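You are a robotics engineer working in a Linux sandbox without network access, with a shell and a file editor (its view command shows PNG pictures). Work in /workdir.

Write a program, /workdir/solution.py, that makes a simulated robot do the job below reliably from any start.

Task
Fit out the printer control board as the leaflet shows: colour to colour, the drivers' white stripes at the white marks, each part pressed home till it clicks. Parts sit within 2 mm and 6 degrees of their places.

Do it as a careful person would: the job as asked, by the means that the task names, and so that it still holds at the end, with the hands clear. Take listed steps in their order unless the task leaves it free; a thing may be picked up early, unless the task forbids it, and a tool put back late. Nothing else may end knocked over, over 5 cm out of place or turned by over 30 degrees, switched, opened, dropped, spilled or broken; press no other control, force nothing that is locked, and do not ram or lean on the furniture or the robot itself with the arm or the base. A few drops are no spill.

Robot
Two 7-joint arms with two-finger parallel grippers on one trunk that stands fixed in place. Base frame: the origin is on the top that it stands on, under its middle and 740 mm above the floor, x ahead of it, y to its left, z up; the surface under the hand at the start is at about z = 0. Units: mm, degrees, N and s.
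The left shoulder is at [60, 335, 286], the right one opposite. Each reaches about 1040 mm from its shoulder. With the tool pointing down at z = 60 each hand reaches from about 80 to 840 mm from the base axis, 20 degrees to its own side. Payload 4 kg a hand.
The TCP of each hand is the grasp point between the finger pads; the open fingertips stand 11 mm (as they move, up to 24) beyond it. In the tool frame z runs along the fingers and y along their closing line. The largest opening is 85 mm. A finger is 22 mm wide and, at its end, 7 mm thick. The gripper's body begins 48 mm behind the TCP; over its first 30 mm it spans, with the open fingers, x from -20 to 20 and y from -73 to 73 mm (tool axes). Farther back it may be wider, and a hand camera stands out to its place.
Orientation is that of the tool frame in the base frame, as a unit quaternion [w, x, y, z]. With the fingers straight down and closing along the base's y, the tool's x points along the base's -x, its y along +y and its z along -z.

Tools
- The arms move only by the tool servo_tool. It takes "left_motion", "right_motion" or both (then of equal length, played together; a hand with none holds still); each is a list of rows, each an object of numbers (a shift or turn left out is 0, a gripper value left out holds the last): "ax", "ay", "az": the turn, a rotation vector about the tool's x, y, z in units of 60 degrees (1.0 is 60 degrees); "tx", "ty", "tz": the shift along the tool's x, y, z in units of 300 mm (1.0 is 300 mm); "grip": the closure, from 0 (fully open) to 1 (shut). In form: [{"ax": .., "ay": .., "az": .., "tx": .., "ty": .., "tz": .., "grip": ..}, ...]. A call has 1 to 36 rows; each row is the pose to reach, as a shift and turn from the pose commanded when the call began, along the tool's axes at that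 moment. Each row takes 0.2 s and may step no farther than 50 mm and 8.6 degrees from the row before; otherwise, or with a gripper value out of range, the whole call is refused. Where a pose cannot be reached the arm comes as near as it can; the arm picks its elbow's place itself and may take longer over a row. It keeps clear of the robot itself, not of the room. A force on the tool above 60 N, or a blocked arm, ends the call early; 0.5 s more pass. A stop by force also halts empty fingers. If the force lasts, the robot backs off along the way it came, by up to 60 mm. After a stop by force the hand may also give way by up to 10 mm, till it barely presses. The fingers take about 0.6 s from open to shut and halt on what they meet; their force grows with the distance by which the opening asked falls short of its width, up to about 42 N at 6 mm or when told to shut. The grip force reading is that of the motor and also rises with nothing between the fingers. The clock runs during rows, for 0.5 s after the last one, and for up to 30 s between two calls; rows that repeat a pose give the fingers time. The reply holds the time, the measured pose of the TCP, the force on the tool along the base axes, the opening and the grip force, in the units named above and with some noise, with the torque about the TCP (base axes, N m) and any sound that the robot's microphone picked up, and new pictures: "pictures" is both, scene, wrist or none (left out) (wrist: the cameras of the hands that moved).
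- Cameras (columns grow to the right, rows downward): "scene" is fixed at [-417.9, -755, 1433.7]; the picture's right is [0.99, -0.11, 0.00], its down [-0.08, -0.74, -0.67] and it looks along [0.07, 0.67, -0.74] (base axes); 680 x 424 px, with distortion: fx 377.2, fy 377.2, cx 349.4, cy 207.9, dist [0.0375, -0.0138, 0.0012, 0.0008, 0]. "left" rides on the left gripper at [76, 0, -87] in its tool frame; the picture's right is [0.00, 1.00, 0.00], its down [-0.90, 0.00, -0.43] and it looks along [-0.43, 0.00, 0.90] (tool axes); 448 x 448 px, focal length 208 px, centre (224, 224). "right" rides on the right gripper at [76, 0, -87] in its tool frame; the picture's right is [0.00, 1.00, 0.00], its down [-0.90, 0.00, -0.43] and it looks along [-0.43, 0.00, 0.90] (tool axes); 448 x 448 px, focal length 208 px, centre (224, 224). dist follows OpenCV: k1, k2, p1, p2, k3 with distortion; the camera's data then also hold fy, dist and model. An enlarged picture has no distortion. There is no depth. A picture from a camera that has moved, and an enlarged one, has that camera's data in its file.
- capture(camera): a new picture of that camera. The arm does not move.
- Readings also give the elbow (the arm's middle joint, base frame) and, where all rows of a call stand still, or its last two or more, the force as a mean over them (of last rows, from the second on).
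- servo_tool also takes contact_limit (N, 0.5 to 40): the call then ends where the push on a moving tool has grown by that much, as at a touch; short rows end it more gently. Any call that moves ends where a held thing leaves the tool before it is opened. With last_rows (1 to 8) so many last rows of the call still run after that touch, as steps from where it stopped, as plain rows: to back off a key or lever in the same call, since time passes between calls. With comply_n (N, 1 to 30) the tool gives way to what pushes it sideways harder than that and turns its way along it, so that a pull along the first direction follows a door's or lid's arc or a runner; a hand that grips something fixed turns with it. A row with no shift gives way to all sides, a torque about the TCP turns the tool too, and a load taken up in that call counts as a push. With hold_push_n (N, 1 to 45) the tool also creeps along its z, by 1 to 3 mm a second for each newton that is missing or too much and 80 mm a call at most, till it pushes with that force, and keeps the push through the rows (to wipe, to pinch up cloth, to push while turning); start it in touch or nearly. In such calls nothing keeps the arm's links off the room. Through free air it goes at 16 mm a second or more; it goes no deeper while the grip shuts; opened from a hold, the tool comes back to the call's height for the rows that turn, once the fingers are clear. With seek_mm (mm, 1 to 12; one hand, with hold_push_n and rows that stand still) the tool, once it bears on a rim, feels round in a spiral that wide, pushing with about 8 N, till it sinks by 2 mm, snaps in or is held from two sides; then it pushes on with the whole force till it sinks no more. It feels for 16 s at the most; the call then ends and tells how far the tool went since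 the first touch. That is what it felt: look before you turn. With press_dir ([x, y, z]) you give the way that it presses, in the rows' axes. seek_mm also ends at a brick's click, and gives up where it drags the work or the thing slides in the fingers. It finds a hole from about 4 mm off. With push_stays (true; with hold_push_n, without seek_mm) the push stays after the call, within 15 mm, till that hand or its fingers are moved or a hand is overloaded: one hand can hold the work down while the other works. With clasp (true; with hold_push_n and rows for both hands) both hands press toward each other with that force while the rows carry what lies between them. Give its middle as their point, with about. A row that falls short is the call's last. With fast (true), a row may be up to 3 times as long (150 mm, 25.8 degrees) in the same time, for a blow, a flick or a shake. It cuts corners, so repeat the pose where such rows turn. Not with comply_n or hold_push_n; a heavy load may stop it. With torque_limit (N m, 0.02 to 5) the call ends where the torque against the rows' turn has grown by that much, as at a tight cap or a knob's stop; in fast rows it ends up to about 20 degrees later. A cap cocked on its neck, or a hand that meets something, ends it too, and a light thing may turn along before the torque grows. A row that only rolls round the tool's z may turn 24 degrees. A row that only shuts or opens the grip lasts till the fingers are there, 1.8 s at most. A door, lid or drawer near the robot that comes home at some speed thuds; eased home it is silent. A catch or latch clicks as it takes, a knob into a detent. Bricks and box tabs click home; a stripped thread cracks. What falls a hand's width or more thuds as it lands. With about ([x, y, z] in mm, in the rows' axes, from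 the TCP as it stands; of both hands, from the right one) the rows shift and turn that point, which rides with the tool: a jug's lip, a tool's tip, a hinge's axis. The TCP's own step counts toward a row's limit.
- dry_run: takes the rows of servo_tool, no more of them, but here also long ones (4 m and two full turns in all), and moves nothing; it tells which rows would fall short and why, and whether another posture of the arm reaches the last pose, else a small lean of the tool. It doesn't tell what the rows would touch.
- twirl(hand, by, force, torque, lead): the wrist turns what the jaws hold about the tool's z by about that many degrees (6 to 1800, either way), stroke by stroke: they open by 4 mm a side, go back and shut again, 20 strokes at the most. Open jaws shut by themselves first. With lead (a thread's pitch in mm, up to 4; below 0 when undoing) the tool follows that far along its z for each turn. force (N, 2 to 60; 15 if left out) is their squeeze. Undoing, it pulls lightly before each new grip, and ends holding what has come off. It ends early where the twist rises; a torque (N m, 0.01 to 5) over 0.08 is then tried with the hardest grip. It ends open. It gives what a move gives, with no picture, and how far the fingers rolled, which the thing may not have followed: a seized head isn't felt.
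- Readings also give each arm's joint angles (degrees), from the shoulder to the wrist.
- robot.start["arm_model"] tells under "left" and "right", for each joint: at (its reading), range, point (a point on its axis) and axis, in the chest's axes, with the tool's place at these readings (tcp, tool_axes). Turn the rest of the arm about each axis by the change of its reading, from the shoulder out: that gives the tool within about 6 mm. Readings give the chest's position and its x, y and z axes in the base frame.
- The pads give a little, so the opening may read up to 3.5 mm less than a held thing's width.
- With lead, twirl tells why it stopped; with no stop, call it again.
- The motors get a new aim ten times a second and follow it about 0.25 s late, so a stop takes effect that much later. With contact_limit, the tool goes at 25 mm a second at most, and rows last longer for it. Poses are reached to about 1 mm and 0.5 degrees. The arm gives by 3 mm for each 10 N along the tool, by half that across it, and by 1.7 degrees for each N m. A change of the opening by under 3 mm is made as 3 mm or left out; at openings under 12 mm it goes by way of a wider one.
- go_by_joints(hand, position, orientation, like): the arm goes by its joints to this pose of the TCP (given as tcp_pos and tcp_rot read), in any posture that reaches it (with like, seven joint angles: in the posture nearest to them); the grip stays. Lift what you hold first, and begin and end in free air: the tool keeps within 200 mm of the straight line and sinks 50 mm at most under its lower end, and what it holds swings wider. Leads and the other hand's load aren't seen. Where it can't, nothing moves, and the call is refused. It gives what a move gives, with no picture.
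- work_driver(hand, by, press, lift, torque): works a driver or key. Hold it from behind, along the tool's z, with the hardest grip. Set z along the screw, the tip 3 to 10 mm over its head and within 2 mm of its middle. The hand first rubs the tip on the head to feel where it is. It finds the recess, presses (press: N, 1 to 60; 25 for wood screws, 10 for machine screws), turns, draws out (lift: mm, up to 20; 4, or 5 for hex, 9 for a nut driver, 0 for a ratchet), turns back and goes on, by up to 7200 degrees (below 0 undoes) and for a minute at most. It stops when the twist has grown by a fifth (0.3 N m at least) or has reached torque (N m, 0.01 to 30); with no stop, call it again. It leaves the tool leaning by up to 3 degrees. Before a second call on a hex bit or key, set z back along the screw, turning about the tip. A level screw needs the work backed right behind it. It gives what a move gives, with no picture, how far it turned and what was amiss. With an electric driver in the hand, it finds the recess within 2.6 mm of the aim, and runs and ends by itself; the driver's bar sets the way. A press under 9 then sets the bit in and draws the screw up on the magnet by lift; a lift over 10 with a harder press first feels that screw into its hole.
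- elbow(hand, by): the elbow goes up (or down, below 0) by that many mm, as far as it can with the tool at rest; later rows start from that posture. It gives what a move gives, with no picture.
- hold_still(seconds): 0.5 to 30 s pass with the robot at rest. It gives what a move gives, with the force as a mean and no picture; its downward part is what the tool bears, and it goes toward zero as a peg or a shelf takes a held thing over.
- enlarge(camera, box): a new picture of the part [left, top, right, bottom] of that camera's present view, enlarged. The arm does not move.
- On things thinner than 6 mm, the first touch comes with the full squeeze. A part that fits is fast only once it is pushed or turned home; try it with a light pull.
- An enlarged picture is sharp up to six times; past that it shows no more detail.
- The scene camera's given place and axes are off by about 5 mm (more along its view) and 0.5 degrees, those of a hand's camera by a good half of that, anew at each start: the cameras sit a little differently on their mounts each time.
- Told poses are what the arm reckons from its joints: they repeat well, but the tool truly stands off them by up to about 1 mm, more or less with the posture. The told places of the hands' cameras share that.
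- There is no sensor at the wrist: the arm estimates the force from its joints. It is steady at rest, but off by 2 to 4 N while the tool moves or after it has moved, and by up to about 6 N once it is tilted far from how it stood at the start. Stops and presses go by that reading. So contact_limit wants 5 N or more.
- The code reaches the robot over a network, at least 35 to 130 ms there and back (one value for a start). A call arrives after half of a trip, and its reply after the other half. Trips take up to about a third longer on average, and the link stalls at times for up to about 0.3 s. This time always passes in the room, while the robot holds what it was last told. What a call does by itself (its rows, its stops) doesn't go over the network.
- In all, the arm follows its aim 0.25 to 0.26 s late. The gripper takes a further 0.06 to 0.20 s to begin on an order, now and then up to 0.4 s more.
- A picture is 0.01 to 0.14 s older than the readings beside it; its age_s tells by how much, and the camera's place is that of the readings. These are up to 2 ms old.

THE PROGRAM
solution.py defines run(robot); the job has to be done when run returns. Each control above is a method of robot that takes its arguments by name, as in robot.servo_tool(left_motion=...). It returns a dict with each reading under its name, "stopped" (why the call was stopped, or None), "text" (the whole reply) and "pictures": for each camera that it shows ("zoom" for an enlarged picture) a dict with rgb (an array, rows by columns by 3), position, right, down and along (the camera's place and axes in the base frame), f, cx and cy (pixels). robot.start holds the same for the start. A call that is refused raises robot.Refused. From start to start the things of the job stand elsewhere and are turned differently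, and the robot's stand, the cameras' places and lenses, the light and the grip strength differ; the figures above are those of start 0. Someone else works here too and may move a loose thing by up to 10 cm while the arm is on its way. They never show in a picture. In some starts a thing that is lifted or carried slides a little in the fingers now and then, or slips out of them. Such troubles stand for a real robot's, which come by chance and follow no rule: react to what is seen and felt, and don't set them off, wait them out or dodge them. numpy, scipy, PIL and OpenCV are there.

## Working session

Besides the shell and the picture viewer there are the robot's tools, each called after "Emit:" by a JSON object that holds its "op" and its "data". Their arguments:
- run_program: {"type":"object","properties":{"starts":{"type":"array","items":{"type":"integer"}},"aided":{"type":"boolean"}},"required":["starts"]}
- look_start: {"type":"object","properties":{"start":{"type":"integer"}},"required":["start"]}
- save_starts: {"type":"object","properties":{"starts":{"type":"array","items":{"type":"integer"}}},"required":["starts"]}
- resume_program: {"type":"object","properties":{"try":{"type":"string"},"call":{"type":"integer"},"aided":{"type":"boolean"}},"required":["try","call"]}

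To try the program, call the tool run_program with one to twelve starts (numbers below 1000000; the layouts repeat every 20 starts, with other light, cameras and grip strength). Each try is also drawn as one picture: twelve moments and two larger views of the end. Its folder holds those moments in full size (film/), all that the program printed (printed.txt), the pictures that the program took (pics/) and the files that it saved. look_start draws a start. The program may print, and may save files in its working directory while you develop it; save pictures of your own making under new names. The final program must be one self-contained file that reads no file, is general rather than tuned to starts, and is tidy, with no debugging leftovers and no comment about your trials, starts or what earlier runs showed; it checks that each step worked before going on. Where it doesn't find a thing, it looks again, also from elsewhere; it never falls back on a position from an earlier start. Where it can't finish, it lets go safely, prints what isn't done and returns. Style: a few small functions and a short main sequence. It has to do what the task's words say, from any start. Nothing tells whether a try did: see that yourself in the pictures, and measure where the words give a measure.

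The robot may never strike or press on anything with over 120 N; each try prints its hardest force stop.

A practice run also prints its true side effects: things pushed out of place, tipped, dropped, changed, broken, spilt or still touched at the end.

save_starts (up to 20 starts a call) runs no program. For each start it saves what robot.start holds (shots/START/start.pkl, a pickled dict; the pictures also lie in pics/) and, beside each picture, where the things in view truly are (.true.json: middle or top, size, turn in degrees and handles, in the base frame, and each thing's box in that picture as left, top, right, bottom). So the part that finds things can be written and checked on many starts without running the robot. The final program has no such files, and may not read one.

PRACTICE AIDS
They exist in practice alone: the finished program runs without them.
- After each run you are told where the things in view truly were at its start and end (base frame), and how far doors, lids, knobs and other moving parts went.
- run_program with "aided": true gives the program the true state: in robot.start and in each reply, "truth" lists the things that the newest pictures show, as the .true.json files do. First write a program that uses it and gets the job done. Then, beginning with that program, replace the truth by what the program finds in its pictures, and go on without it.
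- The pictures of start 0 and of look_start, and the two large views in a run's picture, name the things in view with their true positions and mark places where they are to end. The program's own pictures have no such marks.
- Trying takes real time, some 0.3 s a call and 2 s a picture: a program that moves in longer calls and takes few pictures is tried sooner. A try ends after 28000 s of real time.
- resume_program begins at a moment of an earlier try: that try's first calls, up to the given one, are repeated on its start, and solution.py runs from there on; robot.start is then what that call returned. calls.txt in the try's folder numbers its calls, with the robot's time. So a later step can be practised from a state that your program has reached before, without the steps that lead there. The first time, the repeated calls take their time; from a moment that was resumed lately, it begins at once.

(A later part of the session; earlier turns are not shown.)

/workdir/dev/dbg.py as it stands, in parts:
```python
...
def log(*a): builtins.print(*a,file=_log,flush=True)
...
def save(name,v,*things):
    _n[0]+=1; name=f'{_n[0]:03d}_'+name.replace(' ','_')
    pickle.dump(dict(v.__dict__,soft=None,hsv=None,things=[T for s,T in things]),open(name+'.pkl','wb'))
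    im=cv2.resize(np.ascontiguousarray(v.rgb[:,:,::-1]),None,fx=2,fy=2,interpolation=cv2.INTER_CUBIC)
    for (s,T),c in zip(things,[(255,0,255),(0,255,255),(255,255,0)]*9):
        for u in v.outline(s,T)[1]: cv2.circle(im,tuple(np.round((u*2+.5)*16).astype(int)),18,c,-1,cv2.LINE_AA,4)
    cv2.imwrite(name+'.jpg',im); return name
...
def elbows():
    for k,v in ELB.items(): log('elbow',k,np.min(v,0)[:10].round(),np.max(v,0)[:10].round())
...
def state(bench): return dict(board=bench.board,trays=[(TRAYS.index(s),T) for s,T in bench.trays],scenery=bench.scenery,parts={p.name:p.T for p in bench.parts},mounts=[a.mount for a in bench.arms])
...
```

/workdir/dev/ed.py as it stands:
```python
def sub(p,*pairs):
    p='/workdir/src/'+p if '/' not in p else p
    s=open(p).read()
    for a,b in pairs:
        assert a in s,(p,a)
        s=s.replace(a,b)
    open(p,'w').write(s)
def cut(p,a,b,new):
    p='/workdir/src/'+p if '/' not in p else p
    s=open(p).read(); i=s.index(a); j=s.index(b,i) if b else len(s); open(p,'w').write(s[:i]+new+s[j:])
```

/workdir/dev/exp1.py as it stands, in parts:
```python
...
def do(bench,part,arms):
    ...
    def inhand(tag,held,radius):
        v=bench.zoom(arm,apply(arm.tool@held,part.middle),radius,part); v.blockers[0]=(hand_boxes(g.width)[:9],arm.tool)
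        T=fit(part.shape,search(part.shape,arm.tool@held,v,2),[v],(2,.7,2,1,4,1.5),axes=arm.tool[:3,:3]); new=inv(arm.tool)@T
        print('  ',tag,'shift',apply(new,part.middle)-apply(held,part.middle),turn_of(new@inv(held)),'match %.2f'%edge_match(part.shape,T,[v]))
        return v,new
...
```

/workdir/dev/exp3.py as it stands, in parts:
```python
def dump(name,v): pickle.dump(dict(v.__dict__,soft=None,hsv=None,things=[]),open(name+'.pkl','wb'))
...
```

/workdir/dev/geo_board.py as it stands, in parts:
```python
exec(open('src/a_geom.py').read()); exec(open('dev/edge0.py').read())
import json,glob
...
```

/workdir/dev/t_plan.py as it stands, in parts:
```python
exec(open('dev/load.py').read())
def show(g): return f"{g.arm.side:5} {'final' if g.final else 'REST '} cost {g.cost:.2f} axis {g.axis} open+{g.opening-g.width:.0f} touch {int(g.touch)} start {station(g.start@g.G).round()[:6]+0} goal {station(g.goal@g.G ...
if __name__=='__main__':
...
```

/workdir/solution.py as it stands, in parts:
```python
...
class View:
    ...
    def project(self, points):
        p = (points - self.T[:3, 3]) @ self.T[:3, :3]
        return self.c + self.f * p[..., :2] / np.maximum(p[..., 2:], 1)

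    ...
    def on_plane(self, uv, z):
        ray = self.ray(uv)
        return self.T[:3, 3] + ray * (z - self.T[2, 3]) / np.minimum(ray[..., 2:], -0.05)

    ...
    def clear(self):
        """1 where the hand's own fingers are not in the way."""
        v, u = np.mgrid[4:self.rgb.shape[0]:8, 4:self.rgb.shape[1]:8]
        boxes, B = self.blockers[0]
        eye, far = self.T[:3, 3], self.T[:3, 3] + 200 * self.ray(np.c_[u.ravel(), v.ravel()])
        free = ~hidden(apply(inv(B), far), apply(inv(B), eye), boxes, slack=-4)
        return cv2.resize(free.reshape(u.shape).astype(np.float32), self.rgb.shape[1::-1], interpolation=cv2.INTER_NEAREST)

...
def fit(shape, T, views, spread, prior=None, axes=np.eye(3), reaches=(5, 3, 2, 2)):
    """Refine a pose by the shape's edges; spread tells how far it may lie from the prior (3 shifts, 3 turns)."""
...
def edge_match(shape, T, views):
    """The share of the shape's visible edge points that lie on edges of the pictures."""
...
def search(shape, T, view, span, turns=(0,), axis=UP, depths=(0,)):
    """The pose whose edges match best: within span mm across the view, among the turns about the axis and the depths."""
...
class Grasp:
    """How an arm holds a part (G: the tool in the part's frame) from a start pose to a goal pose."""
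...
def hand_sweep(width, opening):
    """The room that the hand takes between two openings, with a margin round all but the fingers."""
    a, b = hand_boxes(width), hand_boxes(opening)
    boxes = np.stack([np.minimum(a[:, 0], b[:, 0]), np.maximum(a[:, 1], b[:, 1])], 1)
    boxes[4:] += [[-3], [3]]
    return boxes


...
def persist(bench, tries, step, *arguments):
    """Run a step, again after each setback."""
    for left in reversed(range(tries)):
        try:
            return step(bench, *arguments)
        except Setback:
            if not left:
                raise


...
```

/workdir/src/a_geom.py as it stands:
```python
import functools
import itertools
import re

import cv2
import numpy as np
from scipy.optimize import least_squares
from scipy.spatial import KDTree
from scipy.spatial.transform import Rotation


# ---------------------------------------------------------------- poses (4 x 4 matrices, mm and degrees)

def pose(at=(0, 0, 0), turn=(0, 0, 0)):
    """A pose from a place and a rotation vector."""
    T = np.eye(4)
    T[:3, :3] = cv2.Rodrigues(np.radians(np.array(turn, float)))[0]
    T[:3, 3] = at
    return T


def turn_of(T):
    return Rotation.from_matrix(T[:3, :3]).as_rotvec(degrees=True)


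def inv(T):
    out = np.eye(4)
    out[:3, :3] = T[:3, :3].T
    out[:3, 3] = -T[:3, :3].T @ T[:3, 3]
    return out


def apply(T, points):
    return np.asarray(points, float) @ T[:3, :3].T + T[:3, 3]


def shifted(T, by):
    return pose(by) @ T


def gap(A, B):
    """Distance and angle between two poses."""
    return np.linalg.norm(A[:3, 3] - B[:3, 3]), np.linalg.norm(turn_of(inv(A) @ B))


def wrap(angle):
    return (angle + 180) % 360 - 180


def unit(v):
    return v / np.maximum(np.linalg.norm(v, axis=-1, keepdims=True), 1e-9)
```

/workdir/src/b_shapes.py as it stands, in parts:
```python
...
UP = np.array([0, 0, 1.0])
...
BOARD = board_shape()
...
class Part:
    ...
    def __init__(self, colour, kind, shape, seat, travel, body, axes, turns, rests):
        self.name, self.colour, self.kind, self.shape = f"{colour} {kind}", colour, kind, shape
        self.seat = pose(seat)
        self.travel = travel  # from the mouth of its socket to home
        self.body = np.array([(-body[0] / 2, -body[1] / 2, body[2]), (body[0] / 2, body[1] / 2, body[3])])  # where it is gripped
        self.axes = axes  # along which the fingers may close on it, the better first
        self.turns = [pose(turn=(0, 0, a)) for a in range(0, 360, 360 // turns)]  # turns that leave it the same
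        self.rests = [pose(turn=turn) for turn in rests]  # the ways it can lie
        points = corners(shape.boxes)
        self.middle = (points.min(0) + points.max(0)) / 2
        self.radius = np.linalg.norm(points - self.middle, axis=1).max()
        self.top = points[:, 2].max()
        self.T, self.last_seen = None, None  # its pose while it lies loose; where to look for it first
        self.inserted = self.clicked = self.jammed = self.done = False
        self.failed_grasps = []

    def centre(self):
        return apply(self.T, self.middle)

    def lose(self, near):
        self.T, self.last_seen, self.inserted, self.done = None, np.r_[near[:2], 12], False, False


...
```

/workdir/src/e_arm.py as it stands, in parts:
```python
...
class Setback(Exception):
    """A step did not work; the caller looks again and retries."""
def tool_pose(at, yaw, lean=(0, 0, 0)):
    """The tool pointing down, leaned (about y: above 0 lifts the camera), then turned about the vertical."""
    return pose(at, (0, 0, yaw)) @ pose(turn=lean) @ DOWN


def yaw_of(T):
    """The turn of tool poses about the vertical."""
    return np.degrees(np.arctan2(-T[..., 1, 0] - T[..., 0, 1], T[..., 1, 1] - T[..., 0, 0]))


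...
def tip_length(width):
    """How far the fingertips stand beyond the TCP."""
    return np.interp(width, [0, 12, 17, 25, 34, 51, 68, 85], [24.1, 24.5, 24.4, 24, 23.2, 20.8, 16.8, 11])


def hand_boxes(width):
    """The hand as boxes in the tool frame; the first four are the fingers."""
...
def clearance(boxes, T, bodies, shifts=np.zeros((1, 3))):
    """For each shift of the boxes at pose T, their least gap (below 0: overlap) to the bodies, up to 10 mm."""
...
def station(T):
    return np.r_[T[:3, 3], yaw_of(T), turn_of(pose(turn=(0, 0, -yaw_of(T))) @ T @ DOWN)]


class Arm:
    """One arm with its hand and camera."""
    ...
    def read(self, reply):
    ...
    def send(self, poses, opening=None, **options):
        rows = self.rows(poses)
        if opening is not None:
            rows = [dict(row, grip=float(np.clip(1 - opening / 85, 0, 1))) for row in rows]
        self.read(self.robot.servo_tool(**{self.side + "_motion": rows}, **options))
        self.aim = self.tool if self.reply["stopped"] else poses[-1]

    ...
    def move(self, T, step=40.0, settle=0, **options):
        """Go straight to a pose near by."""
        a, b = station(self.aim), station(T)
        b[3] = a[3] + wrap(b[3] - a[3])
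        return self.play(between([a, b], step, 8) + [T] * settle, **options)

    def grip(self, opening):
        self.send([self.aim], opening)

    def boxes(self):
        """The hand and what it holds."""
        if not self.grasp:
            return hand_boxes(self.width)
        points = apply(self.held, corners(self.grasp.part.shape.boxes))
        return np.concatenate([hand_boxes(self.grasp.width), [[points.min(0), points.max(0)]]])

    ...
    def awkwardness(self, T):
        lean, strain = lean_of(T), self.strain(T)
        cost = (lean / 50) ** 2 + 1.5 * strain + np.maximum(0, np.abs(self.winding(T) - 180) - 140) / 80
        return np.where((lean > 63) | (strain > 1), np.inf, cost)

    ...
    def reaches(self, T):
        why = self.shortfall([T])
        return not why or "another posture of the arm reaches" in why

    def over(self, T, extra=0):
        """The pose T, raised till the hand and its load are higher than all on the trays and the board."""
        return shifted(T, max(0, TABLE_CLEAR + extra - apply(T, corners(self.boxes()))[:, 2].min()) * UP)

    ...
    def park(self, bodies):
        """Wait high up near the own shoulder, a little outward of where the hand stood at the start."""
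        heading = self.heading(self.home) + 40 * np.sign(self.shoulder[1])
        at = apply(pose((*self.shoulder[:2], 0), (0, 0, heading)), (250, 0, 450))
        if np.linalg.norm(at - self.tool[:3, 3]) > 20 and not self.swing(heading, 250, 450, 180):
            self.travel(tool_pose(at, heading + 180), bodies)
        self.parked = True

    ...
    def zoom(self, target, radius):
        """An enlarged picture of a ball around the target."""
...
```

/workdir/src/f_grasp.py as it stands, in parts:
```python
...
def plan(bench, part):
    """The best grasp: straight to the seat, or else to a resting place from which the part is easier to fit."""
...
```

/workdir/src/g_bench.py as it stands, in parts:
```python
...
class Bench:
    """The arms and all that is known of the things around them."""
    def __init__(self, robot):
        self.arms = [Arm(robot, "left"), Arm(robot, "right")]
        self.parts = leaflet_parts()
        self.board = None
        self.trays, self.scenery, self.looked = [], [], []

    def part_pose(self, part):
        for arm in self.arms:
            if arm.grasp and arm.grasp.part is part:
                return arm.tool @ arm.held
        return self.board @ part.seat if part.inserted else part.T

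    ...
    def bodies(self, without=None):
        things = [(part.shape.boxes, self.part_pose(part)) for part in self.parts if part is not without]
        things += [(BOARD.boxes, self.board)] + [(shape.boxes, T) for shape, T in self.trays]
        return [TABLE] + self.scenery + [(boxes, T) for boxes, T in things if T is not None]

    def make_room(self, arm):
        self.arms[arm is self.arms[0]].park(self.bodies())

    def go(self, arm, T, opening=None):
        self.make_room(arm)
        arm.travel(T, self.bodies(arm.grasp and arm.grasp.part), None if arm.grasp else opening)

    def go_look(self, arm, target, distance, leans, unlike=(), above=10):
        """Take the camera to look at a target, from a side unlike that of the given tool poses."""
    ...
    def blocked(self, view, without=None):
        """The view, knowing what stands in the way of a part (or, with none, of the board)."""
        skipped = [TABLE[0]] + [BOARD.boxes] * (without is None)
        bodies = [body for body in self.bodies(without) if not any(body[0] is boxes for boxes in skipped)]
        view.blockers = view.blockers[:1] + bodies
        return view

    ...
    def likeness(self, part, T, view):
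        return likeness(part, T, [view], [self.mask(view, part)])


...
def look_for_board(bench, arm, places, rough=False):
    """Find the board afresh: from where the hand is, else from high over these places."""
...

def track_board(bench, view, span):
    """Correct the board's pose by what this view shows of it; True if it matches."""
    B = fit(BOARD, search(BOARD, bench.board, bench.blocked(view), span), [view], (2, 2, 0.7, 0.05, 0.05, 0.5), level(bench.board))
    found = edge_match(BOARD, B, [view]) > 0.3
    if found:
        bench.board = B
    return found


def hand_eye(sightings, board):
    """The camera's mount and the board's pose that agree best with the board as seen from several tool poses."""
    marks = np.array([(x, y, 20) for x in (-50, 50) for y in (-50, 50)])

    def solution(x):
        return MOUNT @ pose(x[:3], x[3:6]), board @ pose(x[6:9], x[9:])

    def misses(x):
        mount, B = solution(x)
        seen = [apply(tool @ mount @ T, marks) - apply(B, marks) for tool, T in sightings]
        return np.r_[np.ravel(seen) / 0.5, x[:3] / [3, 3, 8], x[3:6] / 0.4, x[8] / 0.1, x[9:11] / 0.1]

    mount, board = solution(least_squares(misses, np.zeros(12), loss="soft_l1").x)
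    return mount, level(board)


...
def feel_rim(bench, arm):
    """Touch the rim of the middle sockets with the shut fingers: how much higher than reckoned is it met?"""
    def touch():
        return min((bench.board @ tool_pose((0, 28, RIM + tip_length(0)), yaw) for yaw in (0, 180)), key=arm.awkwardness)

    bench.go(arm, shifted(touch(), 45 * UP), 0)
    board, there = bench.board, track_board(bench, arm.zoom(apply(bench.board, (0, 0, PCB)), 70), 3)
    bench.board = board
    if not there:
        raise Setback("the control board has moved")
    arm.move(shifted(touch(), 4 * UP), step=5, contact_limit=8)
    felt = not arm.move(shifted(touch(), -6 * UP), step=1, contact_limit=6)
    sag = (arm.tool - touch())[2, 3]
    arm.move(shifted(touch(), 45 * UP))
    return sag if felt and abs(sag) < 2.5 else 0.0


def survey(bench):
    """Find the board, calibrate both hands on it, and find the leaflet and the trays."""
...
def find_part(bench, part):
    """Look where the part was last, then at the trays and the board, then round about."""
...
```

```bash
cd /workdir && cat > src/h_work.py <<'E'


# ---------------------------------------------------------------- handling the parts

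FIRM_PUSH, HARD_PUSH = 27, 53  # N: with the part in the fingers; with the fingertips on top of it


def look_down(bench, arm, point, yaw, radius, opening):
    """An enlarged picture of a point from close above it, with the hand turned to this yaw if it can be."""
    T = arm.over(tool_pose(point, yaw))
    bench.make_room(arm)
    if arm.awkwardness(T) < np.inf and clearance(hand_boxes(opening), T, bench.bodies())[0] > 8 and arm.reaches(T):
        bench.go(arm, T, opening)
    else:
        bench.go_look(arm, point, 175, (-15, 0, 15))
    return arm.zoom(point, radius)


def locate(bench, part, T, view, span):
    """The part's pose in this view, near T and at that height, and how well its edges match."""
    view = bench.blocked(view, part)
    found = search(part.shape, T, view, span, np.arange(-2, 3) * 35 / part.radius)
    found = shifted(found, view.on_plane(view.project(apply(found, part.middle)), apply(T, part.middle)[2]) - apply(found, part.middle))
    found = fit(part.shape, found, [view], (2, 2, 0.05, 0.05, 0.05, 4))
    return found, edge_match(part.shape, found, [view])


def wrong_way_round(bench, part, T, view):
    """Does the picture show the part turned by half a turn, where that matters?"""
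    return len(part.turns) == 1 and bench.likeness(part, T @ pose(turn=(0, 0, 180)), view) > bench.likeness(part, T, view) + 0.04


def confirm(bench, grasp):
    """Look at the part once more with the hand that is to take it, and set the grasp by that picture."""
    arm, part = grasp.arm, grasp.part
    view = look_down(bench, arm, part.centre(), yaw_of(part.T @ grasp.G), part.radius + 22, grasp.opening)
    T, match = locate(bench, part, part.T, view, 5)
    if match < 0.35 or bench.likeness(part, T, view) < 0.42:
        part.lose(part.centre())
        raise Setback(f"the {part.name} is not where it was")
    if wrong_way_round(bench, part, T, view):
        part.T = T @ pose(turn=(0, 0, 180))
        raise Setback(f"the {part.name} lies the other way round")
    part.T = T
    track_trays(bench, view)
    grasp = Grasp(arm, part, grasp.facing, T, grasp.goal, grasp.final, bench.bodies(part))
    if grasp.cost == np.inf:
        raise Setback(f"the fingers have no room at the {part.name}")
    return grasp


def lower(arm, T, beyond=0):
    """Go down to T, or so far beyond it, till something is touched; gives the height left over T."""
    for limit in (6, 9):
        if (arm.aim - T)[2, 3] > 9:
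            arm.move(shifted(T, 7 * UP), step=5, contact_limit=limit + 3)
        if (arm.aim - T)[2, 3] < 9:
            arm.move(shifted(T, -beyond * UP), step=1.5, settle=1, contact_limit=limit)
        if (arm.tool - T)[2, 3] < 1.5 or limit == 9:
            return (arm.tool - T)[2, 3]
        arm.move(shifted(arm.aim, 3 * UP))


def rise(arm):
    arm.move(shifted(arm.aim, 12 * UP), step=6)
    arm.move(arm.over(arm.aim), step=20)


def pick(bench, grasp):
    """Take the part and lift it clear."""
    arm, part, T = grasp.arm, grasp.part, grasp.start @ grasp.G
    bench.go(arm, arm.over(T), grasp.opening)
    if abs(arm.width - grasp.opening) > 1.5:
        arm.grip(grasp.opening)
    if lower(arm, T, 2 * grasp.touch) < 1.5:
        if arm.reply["stopped"]:
            arm.move(shifted(arm.aim, 0.8 * UP))
        arm.grip(0)
        if -4 < arm.width - grasp.width < 1.5:
            arm.grasp, arm.held = grasp, inv(shifted(T, (arm.tool - T)[2, 3] * UP)) @ grasp.start
            part.T, part.clicked = None, False
            return rise(arm)
        arm.grip(grasp.opening)
    rise(arm)
    raise Setback(f"the fingers missed the {part.name}")


def release(arm):
    grasp, arm.grasp = arm.grasp, None
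    arm.send([shifted(arm.tool, -0.5 * UP)] * 2)
    arm.grip(grasp.width + 5)
    rise(arm)


def set_down(bench, arm, T):
    """Lay the held part down at this pose and let go."""
    part, tool = arm.grasp.part, T @ arm.grasp.G
    bench.go(arm, arm.over(tool))
    lower(arm, tool, 3)
    arm.check_hold()
    part.T, part.last_seen = T, apply(T, part.middle)
    release(arm)


def track_held(arm, view):
    """Measure the part in the fingers; it is taken to have slid only where the picture clearly says so."""
    shape, T = arm.grasp.part.shape, arm.tool @ arm.held
    ray, across = unit(apply(T, arm.grasp.part.middle) - view.T[:3, 3]), arm.tool[:3, 1]
    axes = np.linalg.qr(np.c_[across, ray, np.cross(across, ray)])[0]
    view.blockers = view.blockers[:1]
    near = fit(shape, T, [view], (0.5, 0.3, 1, 1.5, 0.7, 0.7), axes=axes, reaches=(3, 2, 2))
    far = search(shape, T, view, 7, np.arange(-24, 25, 4), across, (-4, 0, 4))
    far = fit(shape, far, [view], (0.7, 3, 2, 4, 1, 1), axes=axes)
    matches = [edge_match(shape, P, [view]) for P in (near, far)]
    if max(matches) > 0.2:
        arm.held = inv(arm.tool) @ (far if matches[1] > matches[0] + 0.1 else near)


def take_aim(bench, arm, radius, span):
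    """Measure the held part and the board in one picture; True if the board is about where it was."""
    part = arm.grasp.part
    arm.check_hold()
    view = arm.zoom((apply(arm.tool @ arm.held, part.middle) + apply(bench.board @ part.seat, part.middle)) / 2, max(radius, 1.2 * part.radius))
    track_held(arm, view)
    return track_board(bench, view, span)


def push(arm, part, rest, limit, depth):
    """Press straight down, yielding sideways, till the part clicks, the force is reached or the tool has sunk so deep."""
    floor = arm.tool[2, 3] - depth
    for _ in range(40):
        force = arm.force - rest
        if part.clicked or force[2] > limit or arm.tool[2, 3] < floor:
            return
        arm.send([shifted(arm.aim, (*np.clip(0.2 * force[:2], -1, 1), -np.clip((limit - force[2]) / 4, 1, 2.5)))] * 2)
        if arm.reply["stopped"]:
            return


def insert(bench, arm, seat):
    """Set the held part into its seat (given in the board's frame) and push it in."""
    grasp, part = arm.grasp, arm.grasp.part

    def at(height):
        return shifted(bench.board @ seat, height * UP) @ inv(arm.held)

    for tries in itertools.count():
        if tries == 4 or arm.awkwardness(at(0)) == np.inf:
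            raise Setback(f"the {part.name} cannot be brought to its place")
        bench.go(arm, arm.over(at(0)))
        if not take_aim(bench, arm, 50, 8):
            look_for_board(bench, arm, [bench.board[:3, 3]] * 3)
        elif gap(arm.tool, arm.over(at(0)))[0] < 12:
            break
    for tries, (x, y) in enumerate(((0, 0), (0, 0), (0.9, 0), (-0.9, 0), (0, 0.9), (0, -0.9))):
        if clearance(hand_sweep(grasp.width, grasp.width + 4), at(grasp.spare + 1.5), bench.bodies(part))[0] < 0:
            raise Setback(f"the fingers have no room at the place of the {part.name}")
        if lower(arm, at(part.travel + 4)) > 1.5:
            arm.move(shifted(arm.aim, 4 * UP))
        if not take_aim(bench, arm, 32, 2.5):
            rise(arm)
            raise Setback("the control board has moved")
        offset = np.r_[unit(arm.tool[:2, 1]) @ [[y, -x], [x, y]], 0]
        arm.move(shifted(at(part.travel + 2), offset), settle=1, contact_limit=10)
        rest = arm.force
        arm.move(shifted(at(-1.5), offset), step=1.5, contact_limit=7)
        push(arm, part, rest, 11 + 3 * tries, part.travel + 3)
        arm.check_hold()
        height = (arm.tool - at(0))[2, 3]
        if part.clicked or height < part.travel - 1.5 or not part.travel:
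            push(arm, part, rest, FIRM_PUSH, max(height, 0) + 2.5)
            part.inserted, part.proud = True, 0 if part.clicked else max(0, (arm.tool - at(0))[2, 3])
            return release(arm)
        if tries == 0:
            ray = arm.held[:3, 3] - arm.mount[:3, 3]
            arm.held = shifted(arm.held, ray * (part.travel - height) / (arm.tool[2, :3] @ ray))
        arm.move(at(part.travel + 4), step=4)
    rise(arm)
    raise Setback(f"the {part.name} does not go in")


def check_seat(bench, arm, part, yaw):
    """Look whether the part stands in its place, the right way round; if not, it counts as loose again."""
    view = look_down(bench, arm, apply(bench.board @ part.seat, part.middle), yaw, part.radius + 25, 0)
    if not track_board(bench, view, 4):
        look_for_board(bench, arm, [bench.board[:3, 3]] * 3)
        raise Setback("the control board has moved")
    seat = shifted(bench.board @ part.seat, part.proud * UP)
    T, match = locate(bench, part, seat, view, 3)
    distance, angle = gap(T, seat)
    if match < 0.3 and not part.clicked:
        part.lose(seat[:3, 3])
    elif wrong_way_round(bench, part, T, view):
        part.inserted, part.T = False, T @ pose(turn=(0, 0, 180))
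    elif match > 0.3 and (distance > 1.8 + 0.4 * part.proud or angle > 5):
        part.inserted, part.T = False, T
    if not part.inserted:
        raise Setback(f"the {part.name} is not in its place")


def press_home(bench, arm, part):
    """Press on the part with the shut fingertips till it clicks."""
    def on_top(yaw):
        return bench.board @ part.seat @ tool_pose((0, 0, part.top + tip_length(0)), yaw)

    yaw = min(range(0, 360, 90), key=lambda yaw: arm.awkwardness(on_top(yaw)) + gap(on_top(yaw), arm.tool)[1] / 200
              + 5 * (clearance(hand_boxes(0), on_top(yaw), bench.bodies(part))[0] < 1.5))
    check_seat(bench, arm, part, yaw_of(on_top(yaw)))
    bench.go(arm, arm.over(on_top(yaw)), 0)
    rest = arm.force
    if lower(arm, shifted(on_top(yaw), (part.proud + 3) * UP), part.proud + 5) < 1.5:
        push(arm, part, rest, HARD_PUSH, part.proud + 5)
    part.proud = 0 if part.clicked else np.clip((arm.tool - on_top(yaw))[2, 3], 0, part.travel + 2)
    arm.move(shifted(on_top(yaw), 15 * UP), step=6)
    rise(arm)


def carry(bench, grasp):
    """Take the part and bring it to the grasp's goal; where that fails, lay it back."""
    arm, part, seat = grasp.arm, grasp.part, inv(bench.board) @ grasp.goal
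    part.failed_grasps.append(grasp)
    bench.make_room(arm)
    if not (arm.reaches(grasp.start @ grasp.G) and arm.reaches(grasp.goal @ grasp.G)):
        raise Setback(f"the {arm.side} arm does not reach the {part.name}")
    part.failed_grasps.pop()
    grasp = confirm(bench, grasp)
    part.failed_grasps.append(grasp)
    try:
        pick(bench, grasp)
        insert(bench, arm, seat) if grasp.final else set_down(bench, arm, grasp.goal)
        part.failed_grasps.pop()
    finally:
        let_go(bench, arm)


def let_go(bench, arm):
    """Whatever the hand still holds goes back to where it was taken."""
    for _ in range(3):
        try:
            if arm.grasp:
                arm.check_hold()
                set_down(bench, arm, arm.grasp.start)
        except Setback:
            continue
    if arm.grasp:
        lower(arm, shifted(arm.aim, -arm.aim[2, 3] * UP))
        arm.grasp.part.lose(arm.tool[:3, 3])
        release(arm)


def advance(bench, part):
    """Take the part one step further, from wherever it now is."""
    arm = next((arm for arm in bench.arms if not arm.parked), bench.arms[0])
    if not part.inserted:
        if part.T is None:
            find_part(bench, part)
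        carry(bench, plan(bench, part))
    elif part.clicked:
        check_seat(bench, arm, part, yaw_of(arm.tool))
        part.done = True
    else:
        press_home(bench, arm, part)
        part.presses += 1
        if not part.clicked and part.presses % 2 == 0:
            part.inserted, part.T = False, shifted(bench.board @ part.seat, part.proud * UP)


def fit_part(bench, part):
    for arm in bench.arms:
        arm.working_on = part
    for _ in range(20):
        try:
            advance(bench, part)
        except (Setback, bench.robot.Refused) as setback:
            trouble = setback
        if part.done:
            return
    raise Setback(f"the {part.name} could not be fitted")


def persist(bench, tries, step, *arguments):
    """Run a step, again after each setback."""
    for left in reversed(range(tries)):
        try:
            return step(bench, *arguments)
        except Setback:
            if not left:
                raise


def run(robot):
    bench = Bench(robot)
    try:
        survey(bench)
        for part in bench.parts:
            fit_part(bench, part)
    except (Setback, robot.Refused) as setback:
        print(f"Stopped: {setback}. Not fitted:", ", ".join(part.name for part in bench.parts if not part.done))
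    for arm in bench.arms:
        try:
            arm.park(bench.bodies())
        except (Setback, robot.Refused):
            rise(arm)
E
python3 - <<'E'
exec(open('dev/ed.py').read())
sub('h_work.py',("""        try:
            advance(bench, part)
        except (Setback, bench.robot.Refused) as setback:
            trouble = setback
""","""        with contextlib.suppress(Setback, bench.robot.Refused):
            advance(bench, part)
"""),("""        try:
            if arm.grasp:
                arm.check_hold()
                set_down(bench, arm, arm.grasp.start)
        except Setback:
            continue
""","""        with contextlib.suppress(Setback, bench.robot.Refused):
            if arm.grasp:
                arm.check_hold()
                set_down(bench, arm, arm.grasp.start)
"""))
sub('a_geom.py',("import functools","import contextlib\nimport functools"))
sub('b_shapes.py',("        self.inserted = self.clicked = self.jammed = self.done = False\n","        self.inserted = self.clicked = self.done = False\n        self.proud = self.presses = 0  # how high it stands over home; how often it has been pressed\n"))
sub('e_arm.py',("    def boxes(self):","""    def check_hold(self):
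        if self.width < self.grasp.width - 6:
            part, self.grasp = self.grasp.part, None
            part.lose(self.tool[:3, 3])
            raise Setback(f"the {part.name} slipped out")

    def boxes(self):"""))
sub('g_bench.py',("        self.arms = [Arm(robot","        self.robot = robot\n        self.arms = [Arm(robot"),
("return self.board @ part.seat if part.inserted else part.T","return shifted(self.board @ part.seat, part.proud * UP) if part.inserted else part.T"),
("def hand_eye(",'''def track_trays(bench, view):
    """Correct the trays' poses by what this view shows of them."""
    for i, (shape, T) in enumerate(bench.trays):
        view.blockers = [body for body in bench.blocked(view).blockers if body[0] is not shape.boxes]
        found = fit(shape, T, [view], (1.5, 1.5, 0.05, 0.02, 0.02, 0.4), reaches=(7, 5, 3, 2))
        if edge_match(shape, found, [view]) > 0.35:
            bench.trays[i] = shape, found


def hand_eye('''))
E
cat > dev/dbg2.py <<'E'


def _wrap(name, before=None, after=None):
    f=globals()[name]
    def g(*a,**k):
        s=before(*a,**k) if before else None
        r=f(*a,**k)
        if after: after(r,s,*a,**k)
        return r
    globals()[name]=g
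def off(A,B): D=inv(A)@B; return np.r_[D[:3,3],turn_of(D)].round(1)+0
def show(g): return f"{g.arm.side:5} {'final' if g.final else 'REST '} cost {g.cost:.2f} axis {g.axis} open+{g.opening-g.width:.0f} touch {int(g.touch)} start {station(g.start@g.G).round()[:6]+0} goal {station(g.goal@g.G).round()[:6]+0}"
T0=time.time()
def _fp(b,p): log('==',p.name,'t',LAST['t'],'real %.0f'%(time.time()-T0)); pickle.dump(state(b),open(f"state_{b.parts.index(p):02d}.pkl",'wb'))
_wrap('fit_part',_fp)
_wrap('plan',lambda *a: time.time(),lambda r,s,b,p: log(' plan',show(r),'%.0fs'%(time.time()-s)))
def _loc(r,s,b,p,T,v,span): log('  locate',save('loc '+p.name,v,(p.shape,r[0]),(BOARD,b.board),*b.trays),off(T,r[0]),'match %.2f like %.2f'%(r[1],b.likeness(p,r[0],v)),'twin %.2f'%b.likeness(p,r[0]@pose(turn=(0,0,180)),v) if len(p.turns)==1 else '')
_wrap('locate',None,_loc)
_wrap('track_trays',lambda b,v: list(b.trays),lambda r,s,b,v: [log('  tray',off(x[1],y[1])[[0,1,5]]) for x,y in zip(s,b.trays) if x[1] is not y[1]])
_wrap('lower',None,lambda r,s,arm,T,*a: log('  lower %.1f'%r,(arm.tool-T)[:2,3].round(1),'stop' if arm.reply['stopped'] else ''))
_wrap('pick',None,lambda r,s,b,g: log('  picked w %.1f of %.1f'%(g.arm.width,g.width)))
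def _th(r,s,arm,v):
    p=arm.grasp.part; log('  held',(apply(arm.held,p.middle)-apply(s,p.middle)).round(1)+0,turn_of(arm.held@inv(s)).round(1)+0,'match %.2f'%edge_match(p.shape,arm.tool@arm.held,[v]),'w',arm.width); LAST['held']=(p.shape,arm.tool@arm.held)
_wrap('track_held',lambda arm,v: arm.held,_th)
def _tb(r,s,b,v,span):
    n=save('aim',v,(BOARD,b.board),LAST.pop('held')) if 'held' in LAST else ''
    log('  board',n,r,off(s,b.board)[[0,1,2,5]],'match %.2f'%edge_match(BOARD,b.board,[v]))
_wrap('track_board',lambda b,v,s: b.board,_tb)
def _pu(r,s,arm,p,rest,limit,depth):
    h=(arm.tool@arm.held)[2,3]-p.seat[2,3] if arm.grasp else arm.tool[2,3]-p.seat[2,3]-p.top-tip_length(0)
    log('  push',limit,'from %.1f'%(h+s[0]-arm.tool[2,3]),s[1].round(),'to %.1f'%h,(arm.force-rest).round(),'clicked' if p.clicked else '','w',arm.width)
_wrap('push',lambda arm,p,rest,*a: (arm.tool[2,3],arm.force-rest),_pu)
_adv=advance
def advance(b,p):
    try: _adv(b,p)
    except b.robot.Refused as e: log('REFUSED',e); raise
_run=run
def run(robot):
    try: _run(robot)
    finally:
        elbows(); log('END t',LAST['t'],'real %.0f'%(time.time()-T0))
        L=open('log.txt').read(); print('setbacks',L.count('SETBACK'),'refused',L.count('REFUSED'),'snaps',L.count('snap'),L.splitlines()[-1])
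E
./build.sh dev/dbg.py dev/dbg2.py && python3 -m pyflakes solution.py 2>&1 | head
```

```text
python3.13: No module named pyflakes
```

Emit:
{"op": "run_program", "data": {"starts": [21]}}

```text
start 21: the program ran to its end; ended at 1053 s after 817 calls; force stops 1, the hardest at 60 N; side effects: none; picture: runs/016_start21/film.png
truly, at the start (base frame, mm): printer control board middle [302.0, -173.0, 25.0], turned -85.0 degrees; red heat sink middle [375.0, 126.0, 14.0], turned 162.0 degrees; green heat sink middle [320.0, 62.0, 14.0], turned -153.0 degrees; blue heat sink middle [395.0, 55.0, 14.0], turned -164.0 degrees; yellow heat sink middle [353.0, 76.0, 14.0], turned -82.0 degrees; red fuse middle [200.0, -393.0, 11.0], turned -179.0 degrees; blue fuse middle [238.0, -455.0, 19.0], turned -90.0 degrees; green terminal block middle [201.0, -319.0, 15.0], turned -35.0 degrees; orange terminal block middle [254.0, -314.0, 15.0], turned -107.0 degrees; radio module middle [290.0, -435.0, 17.0], turned -90.0 degrees; fan bridge middle [368.0, -395.0, 14.0], turned -90.0 degrees; control board leaflet middle [553.0, -125.0, 133.0], turned -86.0 degrees; fuse parts board middle [308.0, -395.0, 8.0], turned -90.0 degrees; driver parts board middle [308.0, 55.0, 8.0], turned -90.0 degrees
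truly, at the end (base frame, mm): printer control board middle [302.0, -173.0, 25.0], turned -85.0 degrees; red stepper driver middle [327.0, -129.0, 22.0], turned -85.0 degrees; green stepper driver middle [329.0, -157.0, 22.0], turned -85.0 degrees; blue stepper driver middle [331.0, -185.0, 22.0], turned -86.0 degrees; yellow stepper driver middle [334.0, -213.0, 22.0], turned -85.0 degrees; red heat sink middle [326.0, -129.0, 33.0], turned -174.0 degrees; green heat sink middle [328.0, -157.0, 33.0], turned 5.0 degrees; blue heat sink middle [330.0, -185.0, 33.0], turned 5.0 degrees; yellow heat sink middle [333.0, -213.0, 33.0], turned 94.0 degrees; green terminal block middle [187.0, -319.0, 11.0], turned -32.0 degrees; orange terminal block middle [249.0, -341.0, 16.0], turned -87.0 degrees; radio module middle [289.0, -407.0, 15.0], turned 110.0 degrees; fan bridge middle [367.0, -395.0, 14.0], turned -89.0 degrees; teal t-shirt middle [225.0, 377.0, 44.0], its own corners (two of the hem, then the upper outer ends) [[234.0, 283.0, 4.0], [206.0, 387.0, 2.0], [354.0, 296.0, 12.0], [166.0, 308.0, 1.0]], the middle of its top edge [258.0, 487.0, 5.0], 12% lying open
Stopped: the blue fuse could not be fitted. Not fitted: blue fuse, green terminal block, orange terminal block, purple radio module, teal fan bridge
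setbacks 23 refused 0 snaps 9 END t 1052.5 real 1717
```

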